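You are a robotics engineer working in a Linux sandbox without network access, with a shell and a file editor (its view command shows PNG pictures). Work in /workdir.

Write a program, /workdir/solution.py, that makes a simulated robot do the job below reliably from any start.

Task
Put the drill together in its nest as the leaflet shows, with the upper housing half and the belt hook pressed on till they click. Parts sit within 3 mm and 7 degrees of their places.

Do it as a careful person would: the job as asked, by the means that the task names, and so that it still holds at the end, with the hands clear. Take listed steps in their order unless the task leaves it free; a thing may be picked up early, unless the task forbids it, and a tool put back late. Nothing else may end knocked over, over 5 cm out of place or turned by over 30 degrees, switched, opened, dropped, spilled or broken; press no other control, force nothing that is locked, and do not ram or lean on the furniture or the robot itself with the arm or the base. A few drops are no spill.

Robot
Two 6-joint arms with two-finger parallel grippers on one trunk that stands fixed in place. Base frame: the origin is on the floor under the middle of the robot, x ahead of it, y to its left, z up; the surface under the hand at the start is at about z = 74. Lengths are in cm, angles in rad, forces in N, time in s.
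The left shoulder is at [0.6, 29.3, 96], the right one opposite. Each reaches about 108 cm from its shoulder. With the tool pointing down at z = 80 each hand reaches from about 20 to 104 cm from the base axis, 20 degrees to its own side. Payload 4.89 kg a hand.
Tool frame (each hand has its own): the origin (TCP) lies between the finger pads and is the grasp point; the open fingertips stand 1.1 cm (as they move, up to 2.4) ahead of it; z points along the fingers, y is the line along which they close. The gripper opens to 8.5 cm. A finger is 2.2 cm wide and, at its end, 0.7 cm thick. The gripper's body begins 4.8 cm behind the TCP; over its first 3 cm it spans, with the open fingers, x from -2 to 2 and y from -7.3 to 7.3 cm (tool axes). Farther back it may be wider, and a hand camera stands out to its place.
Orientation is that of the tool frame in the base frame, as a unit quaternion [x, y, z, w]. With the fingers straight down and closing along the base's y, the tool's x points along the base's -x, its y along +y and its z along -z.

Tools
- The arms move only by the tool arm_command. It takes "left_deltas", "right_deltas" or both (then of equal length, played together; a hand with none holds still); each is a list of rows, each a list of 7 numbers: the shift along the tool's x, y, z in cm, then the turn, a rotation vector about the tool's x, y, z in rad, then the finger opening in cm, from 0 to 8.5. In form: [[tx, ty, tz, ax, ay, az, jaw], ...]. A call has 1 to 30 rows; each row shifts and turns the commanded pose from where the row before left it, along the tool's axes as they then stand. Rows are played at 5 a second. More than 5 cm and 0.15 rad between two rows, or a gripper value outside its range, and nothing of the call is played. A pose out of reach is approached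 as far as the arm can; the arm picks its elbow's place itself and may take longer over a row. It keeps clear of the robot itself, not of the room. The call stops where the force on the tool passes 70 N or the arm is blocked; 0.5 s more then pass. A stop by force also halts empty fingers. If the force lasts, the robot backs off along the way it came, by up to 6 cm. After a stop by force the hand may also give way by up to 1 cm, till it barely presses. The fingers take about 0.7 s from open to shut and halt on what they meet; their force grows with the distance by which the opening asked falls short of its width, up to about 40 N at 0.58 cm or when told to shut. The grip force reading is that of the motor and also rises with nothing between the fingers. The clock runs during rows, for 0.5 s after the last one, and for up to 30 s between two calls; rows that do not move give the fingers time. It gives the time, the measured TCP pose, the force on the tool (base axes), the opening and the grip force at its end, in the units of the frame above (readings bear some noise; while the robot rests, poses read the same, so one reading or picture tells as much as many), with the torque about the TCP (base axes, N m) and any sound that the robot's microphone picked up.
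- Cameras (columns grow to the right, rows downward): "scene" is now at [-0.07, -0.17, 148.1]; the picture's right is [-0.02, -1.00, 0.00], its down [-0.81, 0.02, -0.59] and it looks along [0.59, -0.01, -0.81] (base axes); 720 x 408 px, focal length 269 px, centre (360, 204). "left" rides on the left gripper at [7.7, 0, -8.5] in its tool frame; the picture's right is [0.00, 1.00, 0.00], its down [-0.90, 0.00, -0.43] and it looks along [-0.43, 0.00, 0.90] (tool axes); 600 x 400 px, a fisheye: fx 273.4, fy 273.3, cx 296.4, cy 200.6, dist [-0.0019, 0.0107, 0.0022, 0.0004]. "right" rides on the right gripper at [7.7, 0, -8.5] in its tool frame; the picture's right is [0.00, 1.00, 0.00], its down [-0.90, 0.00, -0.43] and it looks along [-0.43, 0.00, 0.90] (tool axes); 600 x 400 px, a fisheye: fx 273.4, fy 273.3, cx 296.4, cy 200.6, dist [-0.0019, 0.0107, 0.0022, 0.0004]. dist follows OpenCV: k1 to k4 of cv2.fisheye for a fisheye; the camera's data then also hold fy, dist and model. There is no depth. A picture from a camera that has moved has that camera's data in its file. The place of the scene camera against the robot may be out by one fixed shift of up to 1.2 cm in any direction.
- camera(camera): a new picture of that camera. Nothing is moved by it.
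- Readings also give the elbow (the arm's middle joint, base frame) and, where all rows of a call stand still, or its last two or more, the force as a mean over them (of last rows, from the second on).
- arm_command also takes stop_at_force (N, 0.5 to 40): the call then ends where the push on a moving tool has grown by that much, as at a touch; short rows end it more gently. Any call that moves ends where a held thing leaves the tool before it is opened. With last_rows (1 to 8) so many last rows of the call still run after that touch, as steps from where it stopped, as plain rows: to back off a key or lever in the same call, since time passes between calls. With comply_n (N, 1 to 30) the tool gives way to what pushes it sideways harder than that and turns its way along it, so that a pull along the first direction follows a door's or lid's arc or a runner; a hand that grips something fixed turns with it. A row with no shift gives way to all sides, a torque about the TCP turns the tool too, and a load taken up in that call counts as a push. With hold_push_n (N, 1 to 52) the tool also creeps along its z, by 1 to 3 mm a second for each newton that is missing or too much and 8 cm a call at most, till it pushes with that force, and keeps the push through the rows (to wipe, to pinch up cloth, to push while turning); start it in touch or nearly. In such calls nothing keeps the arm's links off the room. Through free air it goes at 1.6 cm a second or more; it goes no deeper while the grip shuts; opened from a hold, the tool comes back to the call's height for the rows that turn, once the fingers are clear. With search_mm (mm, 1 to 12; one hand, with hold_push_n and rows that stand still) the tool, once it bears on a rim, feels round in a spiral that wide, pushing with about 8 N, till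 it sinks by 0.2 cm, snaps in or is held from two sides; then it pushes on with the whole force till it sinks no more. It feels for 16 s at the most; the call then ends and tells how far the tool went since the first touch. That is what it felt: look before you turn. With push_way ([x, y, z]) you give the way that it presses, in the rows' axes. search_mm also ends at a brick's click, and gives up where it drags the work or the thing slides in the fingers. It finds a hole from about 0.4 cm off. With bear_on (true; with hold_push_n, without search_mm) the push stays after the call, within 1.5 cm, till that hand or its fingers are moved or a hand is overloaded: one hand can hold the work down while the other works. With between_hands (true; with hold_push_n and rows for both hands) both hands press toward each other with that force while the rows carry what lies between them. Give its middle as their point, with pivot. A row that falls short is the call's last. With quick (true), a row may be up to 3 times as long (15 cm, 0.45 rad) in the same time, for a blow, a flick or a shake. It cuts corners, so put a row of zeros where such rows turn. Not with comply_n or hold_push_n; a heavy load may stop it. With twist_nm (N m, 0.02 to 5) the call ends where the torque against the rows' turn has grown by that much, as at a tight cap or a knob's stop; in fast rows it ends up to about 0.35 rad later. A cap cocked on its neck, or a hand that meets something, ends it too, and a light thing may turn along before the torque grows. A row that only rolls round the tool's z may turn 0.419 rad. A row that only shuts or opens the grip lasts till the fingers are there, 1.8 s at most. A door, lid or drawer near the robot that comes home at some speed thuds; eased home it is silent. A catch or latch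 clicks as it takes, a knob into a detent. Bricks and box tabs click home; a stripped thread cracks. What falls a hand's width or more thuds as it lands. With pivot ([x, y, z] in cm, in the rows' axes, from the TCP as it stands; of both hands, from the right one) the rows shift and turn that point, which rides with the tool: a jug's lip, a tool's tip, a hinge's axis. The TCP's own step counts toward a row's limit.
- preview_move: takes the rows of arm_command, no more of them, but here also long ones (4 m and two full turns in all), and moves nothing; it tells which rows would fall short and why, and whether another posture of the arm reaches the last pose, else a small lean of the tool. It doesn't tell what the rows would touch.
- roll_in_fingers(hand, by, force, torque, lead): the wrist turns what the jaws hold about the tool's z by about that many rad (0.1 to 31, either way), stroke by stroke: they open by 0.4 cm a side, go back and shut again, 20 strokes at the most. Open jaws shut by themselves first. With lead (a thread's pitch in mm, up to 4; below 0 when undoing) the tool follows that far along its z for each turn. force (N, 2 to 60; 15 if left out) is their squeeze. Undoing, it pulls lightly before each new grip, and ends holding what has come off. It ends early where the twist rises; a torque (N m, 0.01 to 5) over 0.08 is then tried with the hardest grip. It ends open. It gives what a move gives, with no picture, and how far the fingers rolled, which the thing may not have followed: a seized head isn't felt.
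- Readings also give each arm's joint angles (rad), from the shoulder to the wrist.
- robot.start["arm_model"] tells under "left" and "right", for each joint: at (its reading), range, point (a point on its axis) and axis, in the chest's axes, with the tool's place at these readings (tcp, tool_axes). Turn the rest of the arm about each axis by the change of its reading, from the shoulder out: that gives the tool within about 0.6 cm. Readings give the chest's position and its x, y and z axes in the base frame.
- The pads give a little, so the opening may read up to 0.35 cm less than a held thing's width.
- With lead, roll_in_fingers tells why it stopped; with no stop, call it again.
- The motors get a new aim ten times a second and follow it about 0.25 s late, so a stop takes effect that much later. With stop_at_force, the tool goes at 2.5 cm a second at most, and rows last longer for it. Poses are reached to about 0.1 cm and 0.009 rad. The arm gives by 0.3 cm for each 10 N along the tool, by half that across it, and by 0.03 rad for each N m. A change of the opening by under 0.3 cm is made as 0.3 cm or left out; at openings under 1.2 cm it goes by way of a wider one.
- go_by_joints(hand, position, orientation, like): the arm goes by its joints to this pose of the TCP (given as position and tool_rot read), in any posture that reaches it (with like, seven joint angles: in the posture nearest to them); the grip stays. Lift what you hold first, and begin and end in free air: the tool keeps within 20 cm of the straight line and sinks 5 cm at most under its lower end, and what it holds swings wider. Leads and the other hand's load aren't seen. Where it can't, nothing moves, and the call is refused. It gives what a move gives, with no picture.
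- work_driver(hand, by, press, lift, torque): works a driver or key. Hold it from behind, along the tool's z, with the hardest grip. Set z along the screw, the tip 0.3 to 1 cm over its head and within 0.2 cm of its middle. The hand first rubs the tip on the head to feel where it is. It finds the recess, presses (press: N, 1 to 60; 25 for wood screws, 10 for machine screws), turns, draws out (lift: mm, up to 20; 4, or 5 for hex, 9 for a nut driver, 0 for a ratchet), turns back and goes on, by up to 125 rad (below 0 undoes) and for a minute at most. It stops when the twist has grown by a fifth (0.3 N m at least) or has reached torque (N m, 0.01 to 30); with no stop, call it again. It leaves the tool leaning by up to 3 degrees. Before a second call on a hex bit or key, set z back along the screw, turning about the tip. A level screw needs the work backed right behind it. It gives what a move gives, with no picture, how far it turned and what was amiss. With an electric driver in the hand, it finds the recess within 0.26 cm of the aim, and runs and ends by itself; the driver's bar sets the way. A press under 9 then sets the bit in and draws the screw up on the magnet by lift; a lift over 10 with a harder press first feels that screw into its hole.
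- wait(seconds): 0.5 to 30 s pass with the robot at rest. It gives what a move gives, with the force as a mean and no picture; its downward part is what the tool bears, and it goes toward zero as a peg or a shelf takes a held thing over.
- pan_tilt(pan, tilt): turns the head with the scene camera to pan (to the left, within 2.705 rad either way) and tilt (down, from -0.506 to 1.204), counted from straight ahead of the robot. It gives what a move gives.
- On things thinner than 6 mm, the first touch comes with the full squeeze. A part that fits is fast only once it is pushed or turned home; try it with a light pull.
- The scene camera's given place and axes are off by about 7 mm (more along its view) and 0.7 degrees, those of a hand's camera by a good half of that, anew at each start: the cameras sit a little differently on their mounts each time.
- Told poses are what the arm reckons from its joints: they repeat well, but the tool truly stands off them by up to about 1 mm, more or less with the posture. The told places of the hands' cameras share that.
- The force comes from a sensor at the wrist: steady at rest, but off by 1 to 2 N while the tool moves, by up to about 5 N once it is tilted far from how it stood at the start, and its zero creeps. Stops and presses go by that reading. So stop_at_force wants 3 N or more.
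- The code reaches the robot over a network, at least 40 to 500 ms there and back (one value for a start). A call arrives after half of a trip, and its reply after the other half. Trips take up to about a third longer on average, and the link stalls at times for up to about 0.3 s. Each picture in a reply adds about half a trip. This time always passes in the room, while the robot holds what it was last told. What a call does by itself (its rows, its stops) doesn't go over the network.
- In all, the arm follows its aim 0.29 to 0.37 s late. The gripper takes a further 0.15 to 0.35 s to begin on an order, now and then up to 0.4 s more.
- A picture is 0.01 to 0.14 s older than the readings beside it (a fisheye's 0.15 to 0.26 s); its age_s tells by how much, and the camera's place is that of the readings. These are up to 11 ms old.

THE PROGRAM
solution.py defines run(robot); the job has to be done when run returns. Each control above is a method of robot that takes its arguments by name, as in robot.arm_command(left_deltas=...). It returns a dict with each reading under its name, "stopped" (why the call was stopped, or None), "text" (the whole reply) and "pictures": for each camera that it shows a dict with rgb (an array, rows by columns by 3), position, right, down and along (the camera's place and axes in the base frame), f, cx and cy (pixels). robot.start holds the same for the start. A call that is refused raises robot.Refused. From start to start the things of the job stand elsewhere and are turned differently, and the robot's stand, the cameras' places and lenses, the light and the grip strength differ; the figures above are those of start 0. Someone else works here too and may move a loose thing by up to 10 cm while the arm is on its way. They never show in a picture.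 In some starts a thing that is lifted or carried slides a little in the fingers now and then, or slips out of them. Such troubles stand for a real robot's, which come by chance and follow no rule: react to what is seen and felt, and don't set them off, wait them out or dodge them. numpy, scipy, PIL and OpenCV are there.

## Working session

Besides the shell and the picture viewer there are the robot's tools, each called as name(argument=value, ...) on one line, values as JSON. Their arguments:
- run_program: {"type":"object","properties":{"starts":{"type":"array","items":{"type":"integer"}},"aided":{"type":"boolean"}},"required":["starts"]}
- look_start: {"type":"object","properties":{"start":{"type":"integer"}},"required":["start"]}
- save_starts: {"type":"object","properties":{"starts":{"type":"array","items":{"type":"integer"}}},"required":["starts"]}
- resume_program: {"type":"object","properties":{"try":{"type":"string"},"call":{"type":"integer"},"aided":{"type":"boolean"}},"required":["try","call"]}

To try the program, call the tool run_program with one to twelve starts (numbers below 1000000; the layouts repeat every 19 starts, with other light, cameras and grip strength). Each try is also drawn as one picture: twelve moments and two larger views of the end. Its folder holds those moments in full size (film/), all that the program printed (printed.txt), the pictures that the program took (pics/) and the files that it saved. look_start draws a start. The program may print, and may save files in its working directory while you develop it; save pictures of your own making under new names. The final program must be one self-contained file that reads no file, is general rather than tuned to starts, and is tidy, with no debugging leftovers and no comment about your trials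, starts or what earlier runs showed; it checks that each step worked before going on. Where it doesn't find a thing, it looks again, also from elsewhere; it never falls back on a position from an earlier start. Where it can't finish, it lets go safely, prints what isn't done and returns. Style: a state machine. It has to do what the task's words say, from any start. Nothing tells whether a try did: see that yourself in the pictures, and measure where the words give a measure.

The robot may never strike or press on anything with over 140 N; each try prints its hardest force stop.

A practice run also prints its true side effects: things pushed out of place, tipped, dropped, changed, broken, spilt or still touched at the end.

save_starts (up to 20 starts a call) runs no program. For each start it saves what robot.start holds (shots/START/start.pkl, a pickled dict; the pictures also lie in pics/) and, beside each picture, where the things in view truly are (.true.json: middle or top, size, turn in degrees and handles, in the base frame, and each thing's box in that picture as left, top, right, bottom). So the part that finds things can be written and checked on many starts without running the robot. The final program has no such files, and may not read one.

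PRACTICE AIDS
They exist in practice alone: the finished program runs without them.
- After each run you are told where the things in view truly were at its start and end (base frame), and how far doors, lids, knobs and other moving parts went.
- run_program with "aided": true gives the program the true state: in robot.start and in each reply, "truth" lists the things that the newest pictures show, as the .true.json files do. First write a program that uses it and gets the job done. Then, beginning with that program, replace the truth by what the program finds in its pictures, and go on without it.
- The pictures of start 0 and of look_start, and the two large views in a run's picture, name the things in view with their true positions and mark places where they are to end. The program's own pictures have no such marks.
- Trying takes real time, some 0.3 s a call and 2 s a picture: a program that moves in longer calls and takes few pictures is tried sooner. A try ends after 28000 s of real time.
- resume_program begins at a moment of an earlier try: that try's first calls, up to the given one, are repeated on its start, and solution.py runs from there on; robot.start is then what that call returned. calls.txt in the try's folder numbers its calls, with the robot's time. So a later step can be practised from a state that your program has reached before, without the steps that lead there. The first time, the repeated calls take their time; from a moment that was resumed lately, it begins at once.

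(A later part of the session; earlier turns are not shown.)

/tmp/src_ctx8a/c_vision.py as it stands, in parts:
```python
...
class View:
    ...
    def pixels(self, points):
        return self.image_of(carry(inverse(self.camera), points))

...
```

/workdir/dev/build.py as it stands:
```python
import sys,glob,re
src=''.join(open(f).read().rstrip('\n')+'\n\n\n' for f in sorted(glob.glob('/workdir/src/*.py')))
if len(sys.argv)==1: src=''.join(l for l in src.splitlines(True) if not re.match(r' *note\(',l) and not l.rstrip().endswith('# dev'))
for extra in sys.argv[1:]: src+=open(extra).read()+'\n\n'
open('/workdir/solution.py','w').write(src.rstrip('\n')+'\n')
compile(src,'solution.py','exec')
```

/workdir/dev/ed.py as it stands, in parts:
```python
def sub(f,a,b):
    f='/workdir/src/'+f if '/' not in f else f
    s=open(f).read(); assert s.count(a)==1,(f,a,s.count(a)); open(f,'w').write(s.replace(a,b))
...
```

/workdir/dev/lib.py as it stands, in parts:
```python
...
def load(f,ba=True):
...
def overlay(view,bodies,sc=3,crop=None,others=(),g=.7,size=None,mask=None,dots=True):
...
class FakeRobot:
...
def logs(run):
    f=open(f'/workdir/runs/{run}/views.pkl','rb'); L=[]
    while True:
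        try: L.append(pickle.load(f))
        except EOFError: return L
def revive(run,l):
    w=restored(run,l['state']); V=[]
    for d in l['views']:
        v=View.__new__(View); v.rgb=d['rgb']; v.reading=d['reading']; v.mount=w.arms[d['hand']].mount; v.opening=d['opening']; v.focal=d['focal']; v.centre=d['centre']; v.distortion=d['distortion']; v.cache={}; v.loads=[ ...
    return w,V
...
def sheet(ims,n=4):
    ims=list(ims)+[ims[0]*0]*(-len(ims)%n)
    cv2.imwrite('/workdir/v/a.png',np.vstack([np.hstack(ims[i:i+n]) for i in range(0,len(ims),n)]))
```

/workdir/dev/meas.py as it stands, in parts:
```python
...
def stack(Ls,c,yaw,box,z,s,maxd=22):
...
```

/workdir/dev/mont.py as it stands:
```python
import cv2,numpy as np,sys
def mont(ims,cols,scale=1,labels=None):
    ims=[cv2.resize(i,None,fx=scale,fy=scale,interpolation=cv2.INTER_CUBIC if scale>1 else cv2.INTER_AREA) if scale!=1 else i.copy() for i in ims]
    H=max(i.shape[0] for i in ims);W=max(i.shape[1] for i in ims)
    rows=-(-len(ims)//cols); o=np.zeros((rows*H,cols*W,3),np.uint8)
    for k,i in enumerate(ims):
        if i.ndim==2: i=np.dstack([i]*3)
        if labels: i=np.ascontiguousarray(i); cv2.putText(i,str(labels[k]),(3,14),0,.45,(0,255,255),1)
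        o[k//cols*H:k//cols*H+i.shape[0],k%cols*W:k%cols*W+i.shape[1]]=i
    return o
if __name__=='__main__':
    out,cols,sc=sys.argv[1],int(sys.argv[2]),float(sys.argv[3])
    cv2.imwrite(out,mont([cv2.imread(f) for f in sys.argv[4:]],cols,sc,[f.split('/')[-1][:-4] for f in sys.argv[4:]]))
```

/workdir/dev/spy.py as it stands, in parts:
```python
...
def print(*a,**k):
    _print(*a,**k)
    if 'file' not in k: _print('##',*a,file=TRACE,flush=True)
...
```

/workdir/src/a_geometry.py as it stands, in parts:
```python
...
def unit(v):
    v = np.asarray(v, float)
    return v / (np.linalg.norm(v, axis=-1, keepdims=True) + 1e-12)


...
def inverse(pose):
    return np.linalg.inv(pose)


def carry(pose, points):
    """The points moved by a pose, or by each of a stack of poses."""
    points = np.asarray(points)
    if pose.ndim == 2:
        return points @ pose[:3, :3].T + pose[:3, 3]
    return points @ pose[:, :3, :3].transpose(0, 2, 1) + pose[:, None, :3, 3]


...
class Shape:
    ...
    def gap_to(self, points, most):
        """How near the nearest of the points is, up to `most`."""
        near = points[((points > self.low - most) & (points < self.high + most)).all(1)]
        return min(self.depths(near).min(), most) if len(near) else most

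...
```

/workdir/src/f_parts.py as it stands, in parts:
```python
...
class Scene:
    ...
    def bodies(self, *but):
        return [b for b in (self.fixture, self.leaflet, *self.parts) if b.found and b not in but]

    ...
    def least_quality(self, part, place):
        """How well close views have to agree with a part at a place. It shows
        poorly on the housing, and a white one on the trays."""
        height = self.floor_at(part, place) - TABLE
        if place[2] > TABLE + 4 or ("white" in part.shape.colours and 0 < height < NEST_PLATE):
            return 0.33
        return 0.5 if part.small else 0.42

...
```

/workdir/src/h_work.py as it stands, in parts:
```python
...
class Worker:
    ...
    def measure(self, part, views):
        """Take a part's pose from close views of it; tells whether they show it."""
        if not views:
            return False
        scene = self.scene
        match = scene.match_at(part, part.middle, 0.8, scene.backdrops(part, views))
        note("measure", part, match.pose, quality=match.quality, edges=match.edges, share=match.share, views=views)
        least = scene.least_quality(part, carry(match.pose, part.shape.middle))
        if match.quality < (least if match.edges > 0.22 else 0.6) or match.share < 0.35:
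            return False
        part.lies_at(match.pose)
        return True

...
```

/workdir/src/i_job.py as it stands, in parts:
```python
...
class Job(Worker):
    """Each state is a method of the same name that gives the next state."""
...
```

View /workdir/v/a.png

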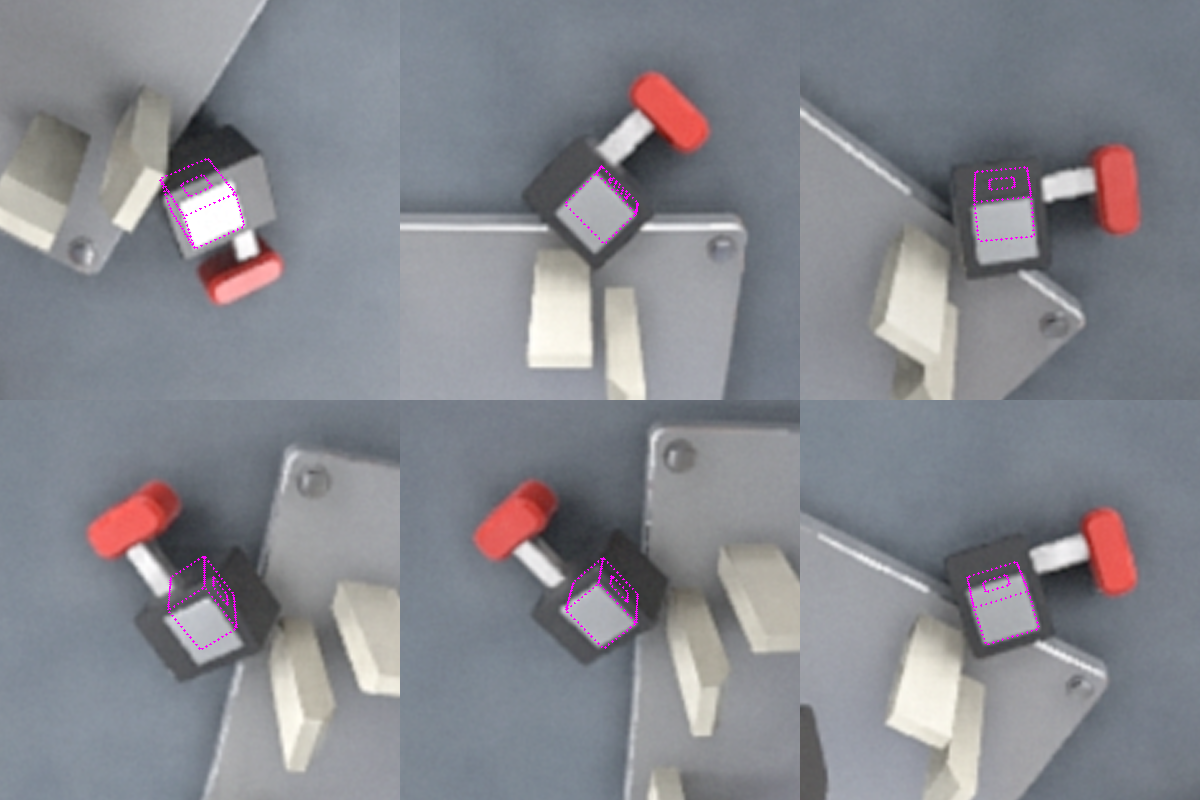

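```bash
cd /workdir; grep -n "def gap_to" -A16 src/a_geometry.py; grep -n "^def gap" -A14 src/*.py; grep -h "grasp drive" runs/04*/trace.txt runs/05*/trace.txt | sed 's/.*width/width/' | sort | uniq -c | awk '{print $2,$4}' | tr '\n' ';'; echo; grep -l "drive unit did not come up\|drive unit has slipped" runs/*/trace.txt; sed -n '147,154p;172,177p;195,200p' runs/051_start234/calls.txt | cut -c1-200
```

```text
224:    def gap_to(self, points, most):
225-        """How near the nearest of the points is, up to `most`."""
226-        near = points[((points > self.low - most) & (points < self.high + most)).all(1)]
227-        return min(self.depths(near).min(), most) if len(near) else most
228-
229-    def _sample_edges(self, lines, spacing):
230-        edges = [(*e, i) for i, s in enumerate(self.solids) if s.shown for e in s.edges]
231-        edges += [(*e, -1) for e in lines]
232-        starts, ends, first, second, smooth, owner = map(np.array, zip(*edges))
233-        self.segments = np.stack([starts, ends], 1)  # dev
234-        lengths = np.linalg.norm(ends - starts, axis=1)
235-        counts = np.round(lengths / spacing).astype(int).clip(1)
236-        index = np.repeat(np.arange(len(edges)), counts)
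237-        share = np.concatenate([(np.arange(n) + 0.5) / n for n in counts])
238-        points = starts[index] + share[:, None] * (ends - starts)[index]
239-        bare = self.depths(points + 0.02 * unit(first + second)[index]).min(1) > 0
240-        keep = (bare | (owner[index] < 0)) & (lengths[index] > 0.12)
src/e_arms.py:15:def gap(a, b, most):
src/e_arms.py-16-    """The clearance between two bodies, up to `most`."""
src/e_arms.py-17-    if np.linalg.norm(a.position - b.position) > a.shape.radius + b.shape.radius + most:
src/e_arms.py-18-        return most
src/e_arms.py-19-    relative = inverse(b.pose) @ a.pose
src/e_arms.py-20-    most = b.shape.gap_to(carry(relative, a.shape.probes), most)
src/e_arms.py-21-    return a.shape.gap_to(carry(inverse(relative), b.shape.probes), most)
src/e_arms.py-22-
src/e_arms.py-23-
src/e_arms.py-24-def clearance(body, obstacles, most):
src/e_arms.py-25-    """The clearance of a body from the table and the obstacles, up to `most`."""
src/e_arms.py-26-    least = min(most, body.lowest() - TABLE)
src/e_arms.py-27-    for obstacle in obstacles:
src/e_arms.py-28-        if least <= 0:
src/e_arms.py-29-            break
width=4.16 force=30.10;width=4.20 force=30.40;width=4.20 force=30.70;width=4.39 force=30.70;width=4.39 force=33.00;width=4.40 force=34.90;width=4.40 force=37.30;width=4.40 force=38.50;width=4.43 force=40.10;width=4.43 force=40.40;width=4.44 force=38.30;width=4.44 force=39.40;width=4.45 force=37.40;width=4.46 force=25.40;width=4.46 force=29.10;width=4.46 force=36.00;width=4.46 force=36.60;width=4.47 force=25.80;width=4.47 force=26.30;width=4.47 force=27.50;width=4.47 force=28.10;width=4.47 force=33.00;width=4.48 force=25.20;width=4.48 force=25.30;width=4.48 force=26.60;width=4.48 force=30.30;width=4.48 force=32.40;width=4.48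 force=33.20;width=4.48 force=35.30;width=4.49 force=25.20;width=4.49 force=29.30;width=4.49 force=34.60;width=4.49 force=36.70;width=4.50 force=32.20;width=4.50 force=40.30;width=4.52 force=27.00;
runs/016_start0/trace.txt
runs/051_start234/trace.txt
147 444.1 s arm_command
148 446.2 s arm_command
149 447.4 s arm_command
150 449.8 s arm_command
151 452.0 s arm_command
152 453.6 s arm_command
153 455.2 s arm_command
154 457.0 s arm_command
172 501.6 s arm_command
173 503.7 s arm_command
174 506.1 s arm_command
175 508.3 s arm_command
176 510.0 s arm_command
177 512.2 s arm_command
195 550.5 s arm_command
196 552.5 s arm_command
197 554.9 s arm_command
198 557.1 s arm_command
199 558.7 s arm_command
200 560.5 s arm_command
```

```bash
cd /workdir; cat src/g_plans.py
```

```text
# ----------------------------------------------------------------------------
# Planning how to take a part and where to put it.
# ----------------------------------------------------------------------------

APPROACH = 2.5      # The last stretch to a part goes along the fingers.
ROOM_FOR_DRILL = Shape([box((-7, 14.5), (4, 10.5), (-5, 5), "orange"), box((-5, 5), (-10.5, 4), (-5, 5), "orange")],
                       spacing=1.0, patch=1.0)
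LET_GO = 0.7        # How much wider than a part the fingers open to let it go.


class Grip:
    """A pose of the tool in a part's frame, with the width between the pads and the
    middle of what they cover."""

    def __init__(self, pose, width, pinch, worth, final):
        self.pose, self.width, self.pinch, self.worth, self.final = pose, width, pinch, worth, final
        self.tips = carry(pose, [(x, y * (width / 2 + 1), finger_reach(width)) for x in (-1.1, 1.1) for y in (-1, 1)])


@functools.lru_cache(maxsize=None)
def grips_on(part):
    """The grips whose pads cover enough of a handle's faces."""
    grips = []
    for handle in part.handles:
        for name, sign, pitch in itertools.product(handle.axes, (1, -1), range(0, 360, 15)):
            axis = "xyz".index(name)
            closing, along = sign * np.eye(3)[axis], np.eye(3)[axis - 1]
            turned = pose_of(rotation=np.c_[np.cross(closing, along), closing, along]) @ turn("y", pitch)
            face = (np.indices((11, 11, 11)).reshape(3, -1).T - 5) / 5.5
            x, _, z = (face[face[:, axis] == 0] * handle.half @ turned[:3, :3]).T
            width, area = 2 * handle.half[axis], 4 * handle.half.prod() / handle.half[axis]
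            asides = (0, 0.4, -0.4, 0.7, -0.7, 1.0, -1.0) if part.small else (0,)
            for aside, tip in itertools.product(asides, np.arange(z.min(), z.max() + 0.5, 0.12)):
                held = (abs(x - aside) < 1.1) & (z < tip) & (z > tip - 3)
                if area * held.mean() > (0.07 if part.small else 0.9):
                    worth = np.log(min(area * held.mean(), 2.5)) - 0.5 * abs(aside) - 0.05 * abs(tip) - handle.cost
                    pose = handle.pose @ turned @ shift(aside, 0, tip - finger_reach(width))
                    pinch = carry(handle.pose @ turned, (x[held].mean(), 0, z[held].mean()))
                    grips.append(Grip(pose, width, pinch, worth, name in handle.final))
    return grips


class Plan:
    """An arm takes a part by a grip and brings it to a target pose."""

    def __init__(self, arm, part, grip, opening, target, final):
        self.arm, self.part, self.grip, self.opening = arm, part, grip, opening
        self.start, self.aim, self.target, self.final = part.pose, target, target, final
        self.misses = 0

    def tool_at_target(self):
        return self.target @ inverse(self.arm.load.pose)

    def height_left(self):
        return self.arm.pose[2, 3] - self.tool_at_target()[2, 3]


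class Planner:
    """Finds the plans that keep hands and parts clear of everything else."""

    def __init__(self, scene, arms):
        self.scene, self.arms = scene, arms

    @staticmethod
    def fits(arm, tools, opening, obstacles, margin):
        return (all(arm.stands_clear(tool, obstacles) for tool in (tools[0], shift(z=9) @ tools[0]))
                and all(clearance(hand_at(tool, opening), obstacles, margin) >= margin for tool in tools))

    def opening_for(self, arm, pose, grip, obstacles, margin):
        """The opening with which the arm can get at a part, if there is one."""
        tool = pose @ grip.pose
        before = tool @ shift(z=-APPROACH)
        if not self.fits(arm, [tool], grip.width, obstacles, min(margin, 0.12)):
            return None
        for extra in (1.6, 0.8):
            way = [tool @ shift(z=-margin), before, *(shift(z=z) @ p for p in (tool, before) for z in (2, 4.5))]
            if self.fits(arm, way, grip.width + extra, obstacles, margin):
                return grip.width + extra
        return None

    def can_put(self, arm, tool, grip, obstacles, margin):
        way = [shift(z=z) @ tool for z in (0, 1.5, 3.5, 6)]
        return self.fits(arm, way, grip.width + LET_GO, obstacles, margin)

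    def candidates(self, part, pose, target, final):
        """The grips that point downward at both ends of a move, the best first."""
        grips = [g for g in grips_on(part) if g.final or not final]
        poses, tips = np.array([g.pose for g in grips]), np.array([g.tips for g in grips])
        worth = np.array([g.worth for g in grips])
        for place, limit, cost in ((pose, 65, 0.012), (target, 32 if final else 65, 0.05 if final else 0.02)):
            tools = place @ poses
            lean = np.degrees(np.arccos(-tools[:, 2, 2].clip(-1, 1)))
            floor = Body(part.shape, place).lowest() - (0 if place is target else 0.5)
            if final and place is target and part.small:
                floor = max(floor, self.scene.lower.position[2])
            room = carry(place, tips)[..., 2].min(1) - floor
            bad = (lean > limit) | (abs(tools[:, 2, 1]) > 0.55) | (room < 0.08)
            worth = np.where(bad, -np.inf, worth - cost * lean - (0 if final else 4) * (0.35 - room).clip(0))
        return [(worth[i], grips[i]) for i in np.argsort(-worth) if np.isfinite(worth[i])]

    def best(self, part, pose, targets, final, obstacles):
        """The best plan that brings a part from a pose to one of the targets."""
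        options = [(worth + arm.ease(pose @ grip.pose) + arm.ease(target @ grip.pose), arm, grip, target)
                   for target in targets for worth, grip in self.candidates(part, pose, target, final)
                   for arm in self.arms]
        options = sorted((o for o in options if np.isfinite(o[0])), key=lambda o: -o[0])
        opening_for = functools.lru_cache(maxsize=None)(
            lambda arm, grip, margin: self.opening_for(arm, pose, grip, obstacles, margin))
        for margin, slack in ((0.4, 0.8), (0.15, 9)):
            for worth, arm, grip, target in options:
                if worth < options[0][0] - slack:
                    break
                if opening_for(arm, grip, margin) and self.can_put(arm, target @ grip.pose, grip, obstacles, 0.07):
                    return Plan(arm, part, grip, opening_for(arm, grip, margin), target, final)
        return None

    def direct(self, part, pose, obstacles):
        """A plan that puts a part straight into its place."""
        target = shift(z=part.drop) @ self.scene.goal_of(part)
        return self.best(part, pose, [target @ twin for twin in part.twins], True, obstacles)

    def room_for_drill(self):
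        return Body(ROOM_FOR_DRILL, self.scene.fixture.pose @ HOUSING_IN_NEST)

    def free_spots(self, part, rest, obstacles):
        """Poses on the bare table with room for the hand all round, the handiest first."""
        frame = self.scene.fixture.pose
        room = 4.5 if part.small else 3.0
        places = carry(frame, np.stack(np.meshgrid(*(np.arange(a + 9, b - 9, 3.0) for a, b in BENCH), [0]), -1))
        places = [p for p in places.reshape(-1, 3)
                  if all(np.isfinite(arm.ease(shift(*p[:2], TABLE + 2) @ DOWN)) for arm in self.arms)]
        places.sort(key=lambda p: np.linalg.norm(p[:2] - (50, 0)) + 0.4 * np.linalg.norm(p - part.position))
        for place in places:
            poses = [shift(*place[:2]) @ turn("z", yaw) @ lying(part.shape, rest, TABLE) for yaw in range(0, 360, 45)]
            poses = [p for p in poses
                     if all(gap(Body(part.shape, p), o, room) >= room for o in [*obstacles, self.room_for_drill()])]
            if poses:
                yield poses

    def aside(self, part, obstacles):
        """A plan that lays a part on a free spot, set upright or nearer to it if it can."""
        for rest in rests_towards_upright(part, part.pose):
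            twins = [t for t in part.twins if (rest @ t)[2, :3] @ part.pose[2, :3] > -0.25]
            twins = {tuple((rest @ t)[2, :3].round() + 0): t for t in twins}.values()
            for spots in itertools.islice(self.free_spots(part, rest, obstacles), 0, 12, 4):
                plan = self.best(part, part.pose, [s @ t for s in spots for t in twins], False, obstacles)
                if plan:
                    return plan
        return None

    def for_part(self, part, final, obstacles):
        return (final and self.direct(part, part.pose, obstacles)) or self.aside(part, obstacles)

    def blocker(self, part, final):
        """The loose part without which there would be a plan for this one."""
        near = sorted(self.scene.loose(part), key=lambda other: gap(part, other, 8))
        return next((other for other in near if gap(part, other, 8) < 8
                     and self.for_part(part, final, self.scene.bodies(part, other))), None)

    def spot_for_load(self, plan):
        """A free spot on which an arm can lay down what it holds."""
        arm, obstacles = plan.arm, self.scene.bodies()
        for rest in rests_towards_upright(plan.part, arm.pose @ arm.load.pose):
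            for spots in itertools.islice(self.free_spots(plan.part, rest, obstacles), 8):
                for spot in sorted(spots, key=lambda s: -arm.ease(s @ inverse(arm.load.pose))):
                    tool = spot @ inverse(arm.load.pose)
                    if (self.can_put(arm, tool, plan.grip, obstacles, 0.02)
                            and arm.route_to(shift(z=4) @ tool, obstacles)):
                        return spot
        return None


def rests_towards_upright(part, pose):
    """The rests that a part can be given in one move, the most upright first."""
    up = pose[2, :3]
    rests = [rest @ twin for rest in (part.stance, *part.rests[1:]) for twin in part.twins]
    upright = max(part.twins, key=lambda twin: twin[2, :3] @ up)
    near = sorted((r for r in rests if r[2, :3] @ up > -0.25),
                  key=lambda r: -(r[2, :3] @ upright[2, :3] + 0.3 * r[2, :3] @ up))
    return near[:1] + [r for r in near[1:] if r[2, :3] @ up > 0.85][:1] or [part.stance]
```

```bash
cd /workdir/dev; export OMP_NUM_THREADS=1 OPENBLAS_NUM_THREADS=1; cat > t80.py <<'E'
from lib import *
run='051_start234'; ims=[]
for l in logs(run):
    if l['name']=='drive unit' and l['n']<205:
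        w,V=revive(run,l); p=w.scene.parts[1]; t=l['truth'][p.name]; print(l['n'],l['tag'],t['centre'],t['yaw'],t['tilt'])
        if l['n'] in (144,165,188,201): ims+=[overlay(V[0],[],crop=(l['pose'][:3,3],11),size=400)]
for n in (156,179,208):
    d=pickle.load(open(f'/workdir/runs/{run}/state_{n}.pkl','rb')); a,p,g,wd,o,t,f,pi,ai=d['plan']; print(n,'arm',a,'grip',g[:3,3],'z',g[:3,2],'pinch',pi,'final',f)
sheet(ims,4)
E
python t80.py; grep -n "def move" -A34 ../src/e_arms.py; grep -i "thud\|heard" ../runs/051_start234/trace.txt
```

```text
144 measure [73.7, -65.8, 76.5] -142.0 149
165 measure [74.1, -66.2, 76.5] -142.0 140
169 measure [74.1, -66.2, 76.5] -142.0 140
188 measure [74.4, -66.5, 76.5] -141.0 139
192 measure [74.4, -66.5, 76.5] -141.0 139
201 in hand [74.4, -66.4, 84.0] -141.0 139
203 in hand [66.8, -21.5, 84.3] -90.0 139
156 arm 1 grip [-2.    0.    1.68] z [-0.  0. -1.] pinch [-2.    0.   -0.25] final True
179 arm 1 grip [-2.    0.    1.68] z [ 0.  0. -1.] pinch [-2.    0.   -0.25] final True
208 arm 1 grip [-2.    0.    1.68] z [-0.  0. -1.] pinch [-2.    0.   -0.25] final True
120:    def move(self, *waypoints, stride=4.5, rest=2, **options):
121-        """Go straight from waypoint to waypoint."""
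122-        rows, here = [], self.pose
123-        for waypoint in waypoints:
124-            distance, angle = apart(here, waypoint)
125-            for pose in between(here, waypoint, int(max(distance / stride, angle / 8)) + 1):
126-                rows.append(step_between(np.eye(4), inverse(here) @ pose))
127-                here = pose
128-        return self.play(rows + [np.zeros(6)] * rest, **options)
129-
130-    def settle(self, target):
131-        """Creep up on a target close by. The arm moves in steps of about 1 mm and half
132-        a degree, so the demands are eased from try to try."""
133-        for ease in (1.0, 1.2, 1.4, 1.7, 2.0):
134-            step = step_between(self.pose, target)
135-            if np.linalg.norm(step[:2]) < 0.04 * ease and abs(step[3:]).max() < 0.004 * ease:
136-                return
137-            self.move(nudged(self.pose, 0.7 * step), rest=1)
138-
139-    def push(self, force, rows, **options):
140-        """Bear down with a force for some rows."""
141-        self.play([np.zeros(6)] * rows, hold_push_n=force, push_way=(-self.pose[2, :3]).tolist(), **options)
142-
143-    def set_jaw(self, opening):
144-        self.jaw = float(np.clip(opening, 0, OPEN))
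145-        self.play([np.zeros(6)] * 4)
146-
147-    def bodies_at(self, pose):
148-        """The hand and its load at a pose of the tool."""
149-        bodies = [hand_at(pose, max(self.width, self.jaw))]
150-        return bodies + ([Body(self.load.shape, pose @ self.load.pose)] if self.load else [])
151-
152-    def ease(self, pose):
153-        """0 for a pose that the arm takes at ease, less for one at the end of its reach
154-        or like one in which something has gone wrong."""
   NEW 432 {'heard': 'snap'}
   NEW 461 {'heard': 'snap'}
```

View /workdir/v/a.png

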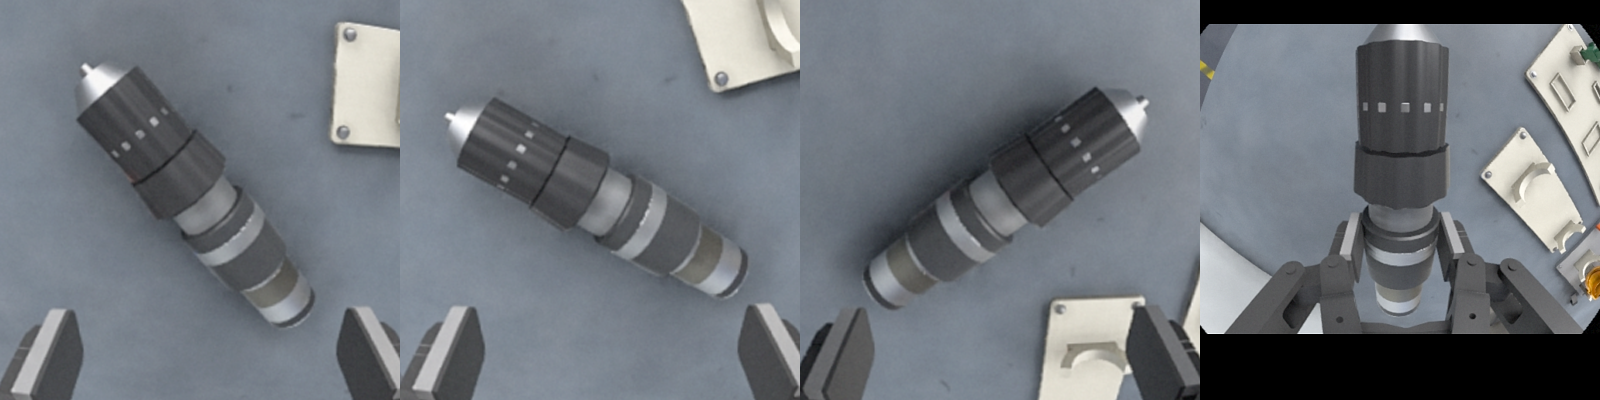

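```bash
cd /workdir/dev; export OMP_NUM_THREADS=1 OPENBLAS_NUM_THREADS=1; cat > t81.py <<'E'
from lib import *
ims=[]; seen=set()
for run in [r.split('/')[-1] for r in sorted(glob.glob('/workdir/runs/05*'))+sorted(glob.glob('/workdir/runs/04[3489]*'))]:
    try: L=logs(run)
    except Exception: continue
    for l in L:
        if l['name']=='drive unit' and l['tag']=='measure':
            t=l['truth']['drive unit']; k=round(t['tilt']/20)
            print(run,l['n'],t['tilt'],t['centre'],t['yaw'])
            if k not in seen:
                seen.add(k); w,V=revive(run,l)
                for v in V[:2]:
                    im=overlay(v,[],crop=(l['pose'][:3,3],8),size=400); cv2.putText(im,f"{run[4:]} t{t['tilt']}",(5,20),0,.6,(0,0,255),2); ims.append(im)
            break
sheet(ims,4)
E
python t81.py; grep -n "def drive_shape" -A16 ../src/b_models.py; ls ../v ../pics | head -40
```

```text
050_start226 58 3 [46.9, -21.2, 76.5] -105.0
050_start227 57 14 [62.3, -51.6, 76.5] -168.0
050_start228 80 12 [49.8, -16.3, 77.2] -21.0
050_start229 115 3 [70.6, -3.4, 77.3] -176.0
050_start230 26 3 [53.2, 1.1, 77.3] 6.0
051_start232 104 5 [64.4, -11.1, 76.7] 154.0
051_start233 87 1 [87.0, -27.8, 77.6] -90.0
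051_start234 144 149 [73.7, -65.8, 76.5] -142.0
051_start235 122 1 [77.0, -22.8, 77.6] -90.0
051_start236 58 1 [91.2, -22.8, 76.5] 0.0
043_start207 58 3 [46.9, -21.2, 76.5] -105.0
043_start210 117 3 [70.6, -3.4, 77.3] -176.0
043_start211 29 3 [53.2, 1.1, 77.3] 6.0
043_start212 76 3 [71.3, -6.3, 77.3] 88.0
043_start213 104 5 [64.4, -11.1, 76.7] 154.0
044_start211 27 3 [53.2, 1.1, 77.3] 6.0
044_start213 112 5 [64.4, -11.1, 76.7] 154.0
044_start214 79 1 [87.0, -27.8, 77.6] -90.0
044_start215 138 149 [73.7, -65.8, 76.5] -142.0
044_start216 120 1 [77.0, -22.8, 77.6] -90.0
048_start217 57 1 [91.2, -22.8, 76.5] 0.0
048_start218 85 71 [66.6, -9.2, 76.5] 170.0
048_start219 77 4 [58.6, -7.2, 76.6] -15.0
048_start220 117 11 [72.1, -26.4, 77.0] -8.0
048_start221 80 86 [47.4, -13.9, 76.5] 88.0
049_start222 49 16 [64.5, -15.3, 77.3] -36.0
049_start223 52 6 [62.1, -7.2, 77.2] 14.0
049_start224 56 0 [64.8, -15.6, 76.9] 32.0
049_start225 112 0 [52.5, -4.0, 76.6] 156.0
049_start231 81 3 [71.3, -6.3, 77.3] 88.0
159:def drive_shape():
160-    pieces = [(-9.6, 1.8, 1.8, "black"), (-8.94, 1.8, 1.8, "metal"), (-7.37, 1.8, 1.8, "metal"),
161-              (-5.64, 1.8, 1.8, "metal"), (-5.3, 2.25, 2.25, "black"), (-2.78, 2.25, 2.25, "metal"),
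162-              (-1.82, 2.25, 2.25, "black"), (-0.85, 1.79, 1.79, "metal"), (0.97, 2.52, 2.28, "black"),
163-              (3.3, 2.1, 2.07, "black"), (7.78, 1.6, 0.55, "metal")]
164-    ends = [piece[0] for piece in pieces[1:]] + [8.95]
165-    return Shape([cone((x, end), (first, last), colour)
166-                  for (x, first, last, colour), end in zip(pieces, ends)], spacing=0.4, patch=0.8)
167-
168-
169-def trigger_shape():
170-    button = [(1.45, -0.9), (1.96, -0.9), (2.2, -0.66), (2.2, 1.05), (1.96, 1.29), (1.45, 1.29),
171-              (1.21, 1.05), (1.21, -0.66)]
172-    return Shape([box((-2.25, -0.22), about(1.32), about(0.93), "black"),
173-                  box((-1.96, -0.53), (-1.01, 0.4), (0.93, 0.96), "metal"),
174-                  box((-0.22, 1.21), (0.19, 0.84), about(0.15), "metal"),
175-                  prism(button, -0.45, 0.45, "red", smooth=True)], spacing=0.15)
../pics:

../v:
a.png
all0.pkl
all1.pkl
b.png
bench0.pkl
bench1.pkl
c0.txt
c1.txt
close0.pkl
close0_old.pkl
close1.pkl
close1_old.pkl
col0.pkl
col1.pkl
find0.pkl
find1.pkl
o1
o1.txt
o2.txt
p1.txt
p2.txt
plan.txt
sc0.png
sc1.png
sc2.png
survey.txt
```

View /workdir/v/a.png

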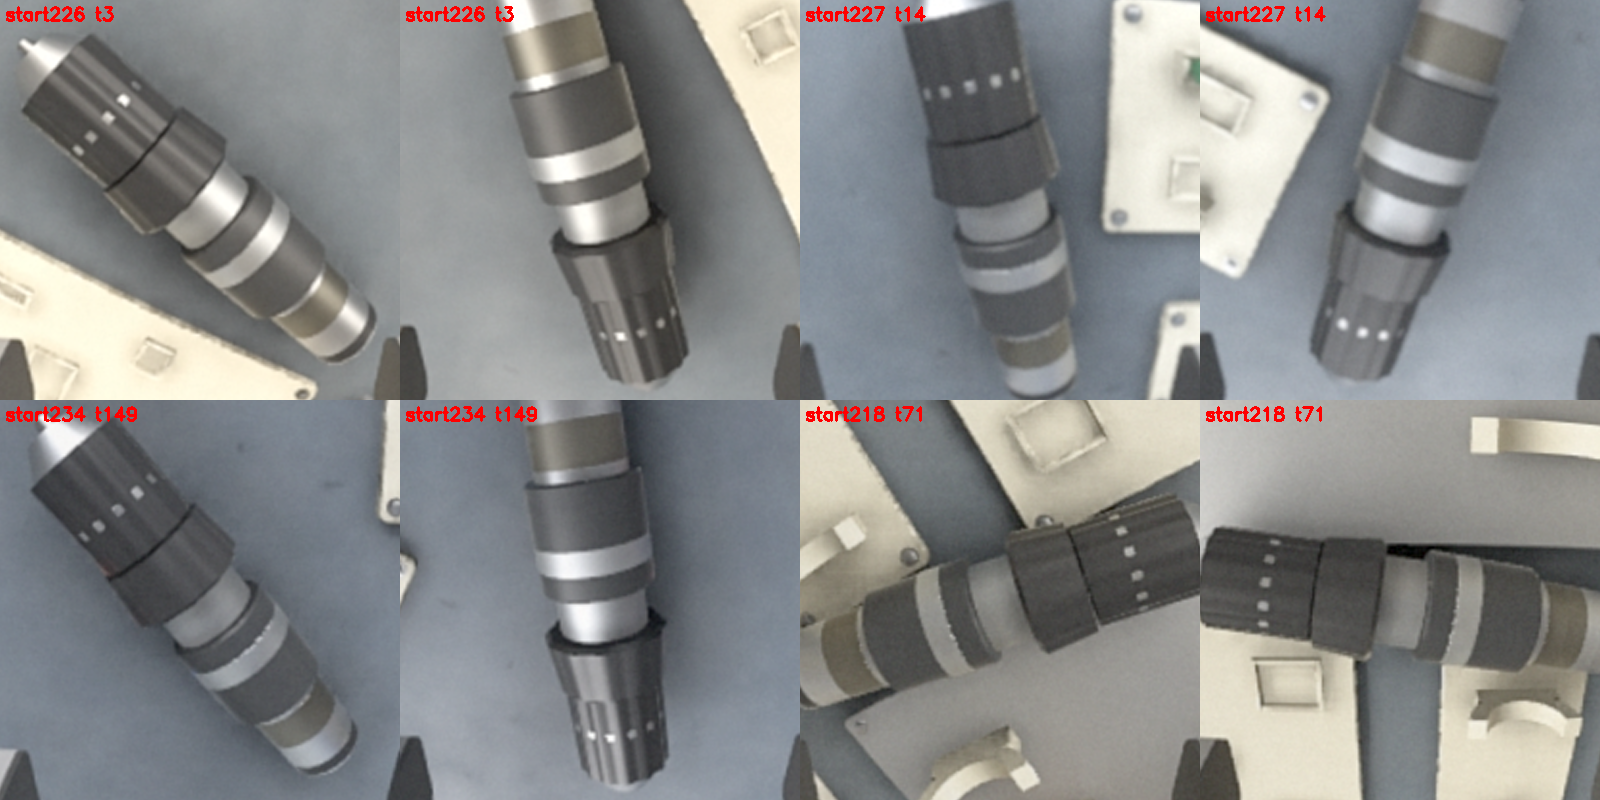

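```bash
cd /workdir/dev; export OMP_NUM_THREADS=1 OPENBLAS_NUM_THREADS=1; cat > t82.py <<'E'
from lib import *
ims=[]; N=0
for run in [r.split('/')[-1] for r in sorted(glob.glob('/workdir/runs/05*'))+sorted(glob.glob('/workdir/runs/04[3489]*'))]:
    try: L=logs(run)
    except Exception: continue
    for l in L:
        if l['name']=='drive unit' and l['tag'] in('measure',):
            t=l['truth']['drive unit']; w,V=revive(run,l); P=l['pose']
            for v in V:
                N+=1
                xs=np.arange(.9,7.5,.08); an=np.radians(np.arange(0,360,3)); X,A=np.meshgrid(xs,an)
                R=np.where(X<3.3,2.52-(X-.97)*.103,2.1)
                pts=np.stack([X,R*np.sin(A),R*np.cos(A)],-1).reshape(-1,3); nr=np.stack([0*X,np.sin(A),np.cos(A)],-1).reshape(-1,3)@P[:3,:3].T
                W=carry(P,pts); vis=(unit(v.eye-W)*nr).sum(1)>.05
                px=v.pixels(W).round().astype(int); ok=vis&(px[:,0]>0)&(px[:,0]<599)&(px[:,1]>0)&(px[:,1]<399)
                c=v.rgb[px[ok,1],px[ok,0]].astype(int); red=c[:,0]-np.maximum(c[:,1],c[:,2]); 
                if len(red) and red.max()>16:
                    k=red.argmax(); print(run,l['n'],'t',t['tilt'],'red',red.max(),(red>12).sum(),c[k],'x',X.ravel()[ok][k].round(2),'ang',np.degrees(A.ravel()[ok][k]).round())
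                    if len(ims)<12: im=overlay(v,[],crop=(W[ok][k],2.5),size=330); cv2.putText(im,f"{run[4:]} t{t['tilt']}",(5,20),0,.6,(0,0,255),2); ims.append(im)
print(N); sheet(ims,4)
E
python t82.py
```

```text
044_start211 82 t 12 red 25 129 [123  98  76] x 2.98 ang 306.0
049_start223 104 t 7 red 19 269 [99 80 69] x 2.9 ang 318.0
80
```

View /workdir/v/a.png

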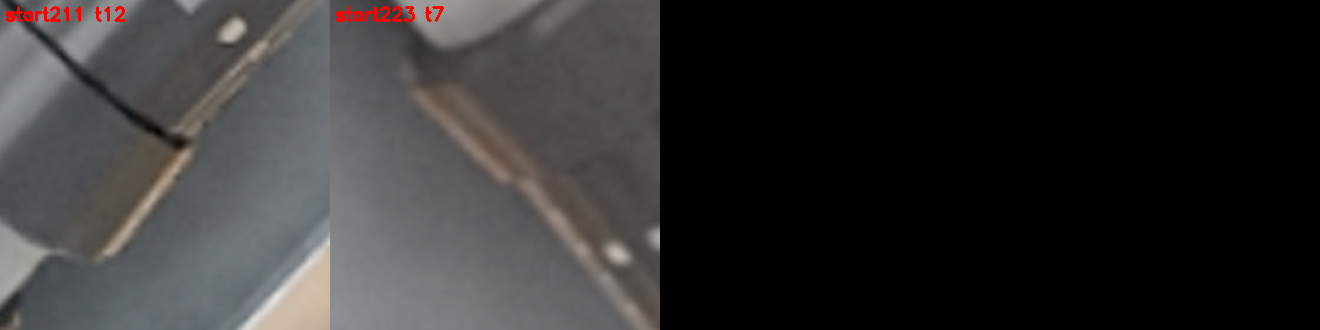

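```bash
cd /workdir/dev; export OMP_NUM_THREADS=1 OPENBLAS_NUM_THREADS=1; cat > t83.py <<'E'
from lib import *
ims=[]
for run in ('051_start234','044_start215'):
    for l in logs(run):
        if l['name']=='drive unit' and l['tag']=='measure':
            t=l['truth']['drive unit']; w,V=revive(run,l); P=l['pose']
            for v in V:
                im=overlay(v,[],crop=(carry(P,(3.2,0,0)),3.6),size=330); cv2.putText(im,f"{run[4:]} {l['n']} t{t['tilt']}",(5,20),0,.6,(0,0,255),2); ims.append(im)
sheet(ims[:12],4)
E
python t83.py; ls ../runs/00[2-5]*/ ../runs/00[2-5]*/pics | head -60
```

```text
../runs/002_start1/:

../runs/003_start0/:
calls.txt
film.png
log.pkl
printed.txt
solution.py

../runs/004_start0/:
calls.txt
film.png
log.pkl
printed.txt
solution.py

../runs/005_start2/:
ba.pkl
calls.txt
film.png
log.pkl
mount.pkl
printed.txt
solution.pyls: cannot access '../runs/00[2-5]*/pics': No such file or directory
```

View /workdir/v/a.png

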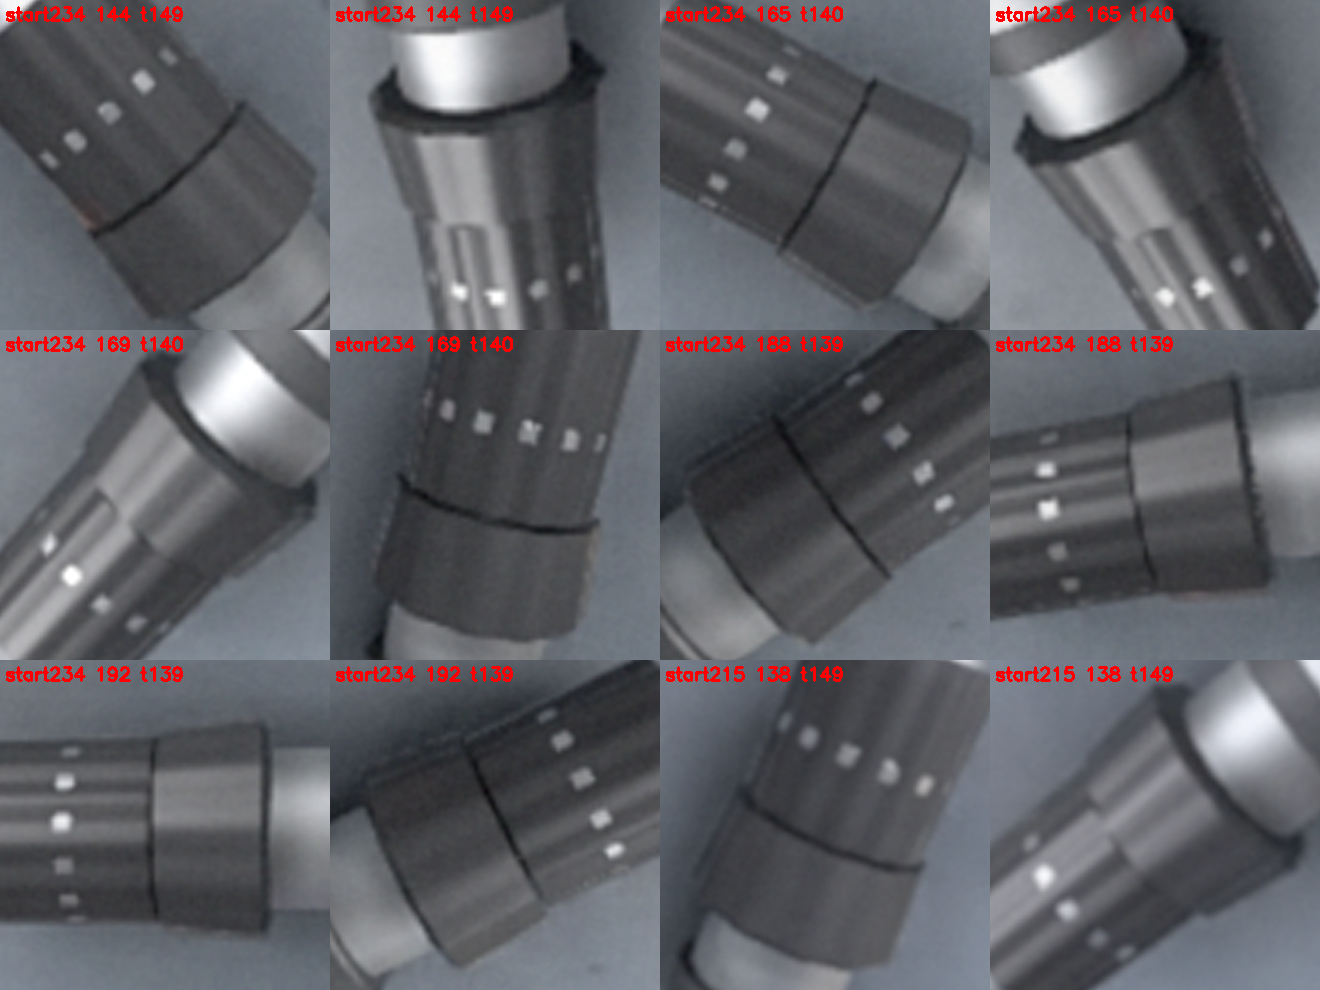

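```bash
cd /workdir/dev; export OMP_NUM_THREADS=1 OPENBLAS_NUM_THREADS=1; cat > t84.py <<'E'
from lib import *
runs=[r.split('/')[-1] for r in sorted(glob.glob('/workdir/runs/0[345]*')) if os.path.exists(r+'/views.pkl')][int(sys.argv[1])::2]
w=Job(FakeRobot()); B=[w.scene.fixture,w.scene.leaflet]+w.scene.parts; N=0
for run in runs:
    try: L=logs(run)
    except Exception: continue
    for l in L:
        if l['tag']!='measure': continue
        for b,(p,f,s,_) in zip(B,l['state']['b']): b.pose,b.found,b.seated=p,f,s
        p=[q for q in B if q.name==l['name']][0]; t=l['truth'].get(p.name); m=carry(l['pose'],p.shape.middle)
        e=np.linalg.norm(m-t['centre']) if t else -1; N+=1
        for o in B:
            if o is not p and o.found:
                d=o.shape.gap_to(carry(inverse(o.pose),m[None]),1)
                if d<.1: print(run,l['n'],p.name,'err',round(e,2),'in',o.name,round(d,2),flush=True)
print('N',N)
E
(python t84.py 0 > /tmp/a0.txt 2>&1 & python t84.py 1 > /tmp/a1.txt 2>&1; wait); cat /tmp/a0.txt /tmp/a1.txt
```

```text
036_start203 340 gear selector err 17.86 in lower housing half -0.16
039_start209 48 lamp module err 9.52 in nest -0.39
N 510
051_start234 26 lamp module err 7.9 in nest -0.01
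051_start234 30 lamp module err 17.79 in speed trigger -0.81
051_start234 34 lamp module err 17.87 in speed trigger -0.49
051_start234 38 lamp module err 17.68 in speed trigger -0.71
N 491
```

```bash
cd /workdir; python - <<'E'
import sys; sys.path.insert(0,'dev')
from ed import *
sub('f_parts.py','''    @staticmethod
    def showing(backdrops''','''    def within_another(self, part, place):
        """Whether a place lies in a larger one of the small parts, whose label can pass for a part."""
        return any(other.shape.gap_to(carry(inverse(other.pose), place[None]), 1) < 0 for other in self.bodies(part)
                   if other.small and other.shape.radius > part.shape.radius)

    @staticmethod
    def showing(backdrops''')
sub('h_work.py','''        least = scene.least_quality(part, carry(match.pose, part.shape.middle))
        if match.quality < (least if match.edges > 0.22 else 0.6) or match.share < 0.35:
            return False
''','''        place = carry(match.pose, part.shape.middle)
        least = scene.least_quality(part, place) if match.edges > 0.22 else 0.6
        if match.quality < least or match.share < 0.35 or scene.within_another(part, place):
            return False
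''')
E
cd dev; export OMP_NUM_THREADS=1 OPENBLAS_NUM_THREADS=1; cat > t85.py <<'E'
from lib import *
run='051_start234'
for l in logs(run):
    if l['tag']=='measure' and l['n']<70:
        w,V=revive(run,l); p=[q for q in w.scene.parts if q.name==l['name']][0]; p.pose=l['pose']; print(l['n'],p.name,w.measure(p,V))
E
python t85.py; cd ..; python dev/build.py dev/spy.py
```

```text
22 reversing bar True
26 lamp module False
30 lamp module False
34 lamp module False
34 speed trigger True
38 speed trigger True
38 lamp module False
64 lamp module True
68 lamp module True
```

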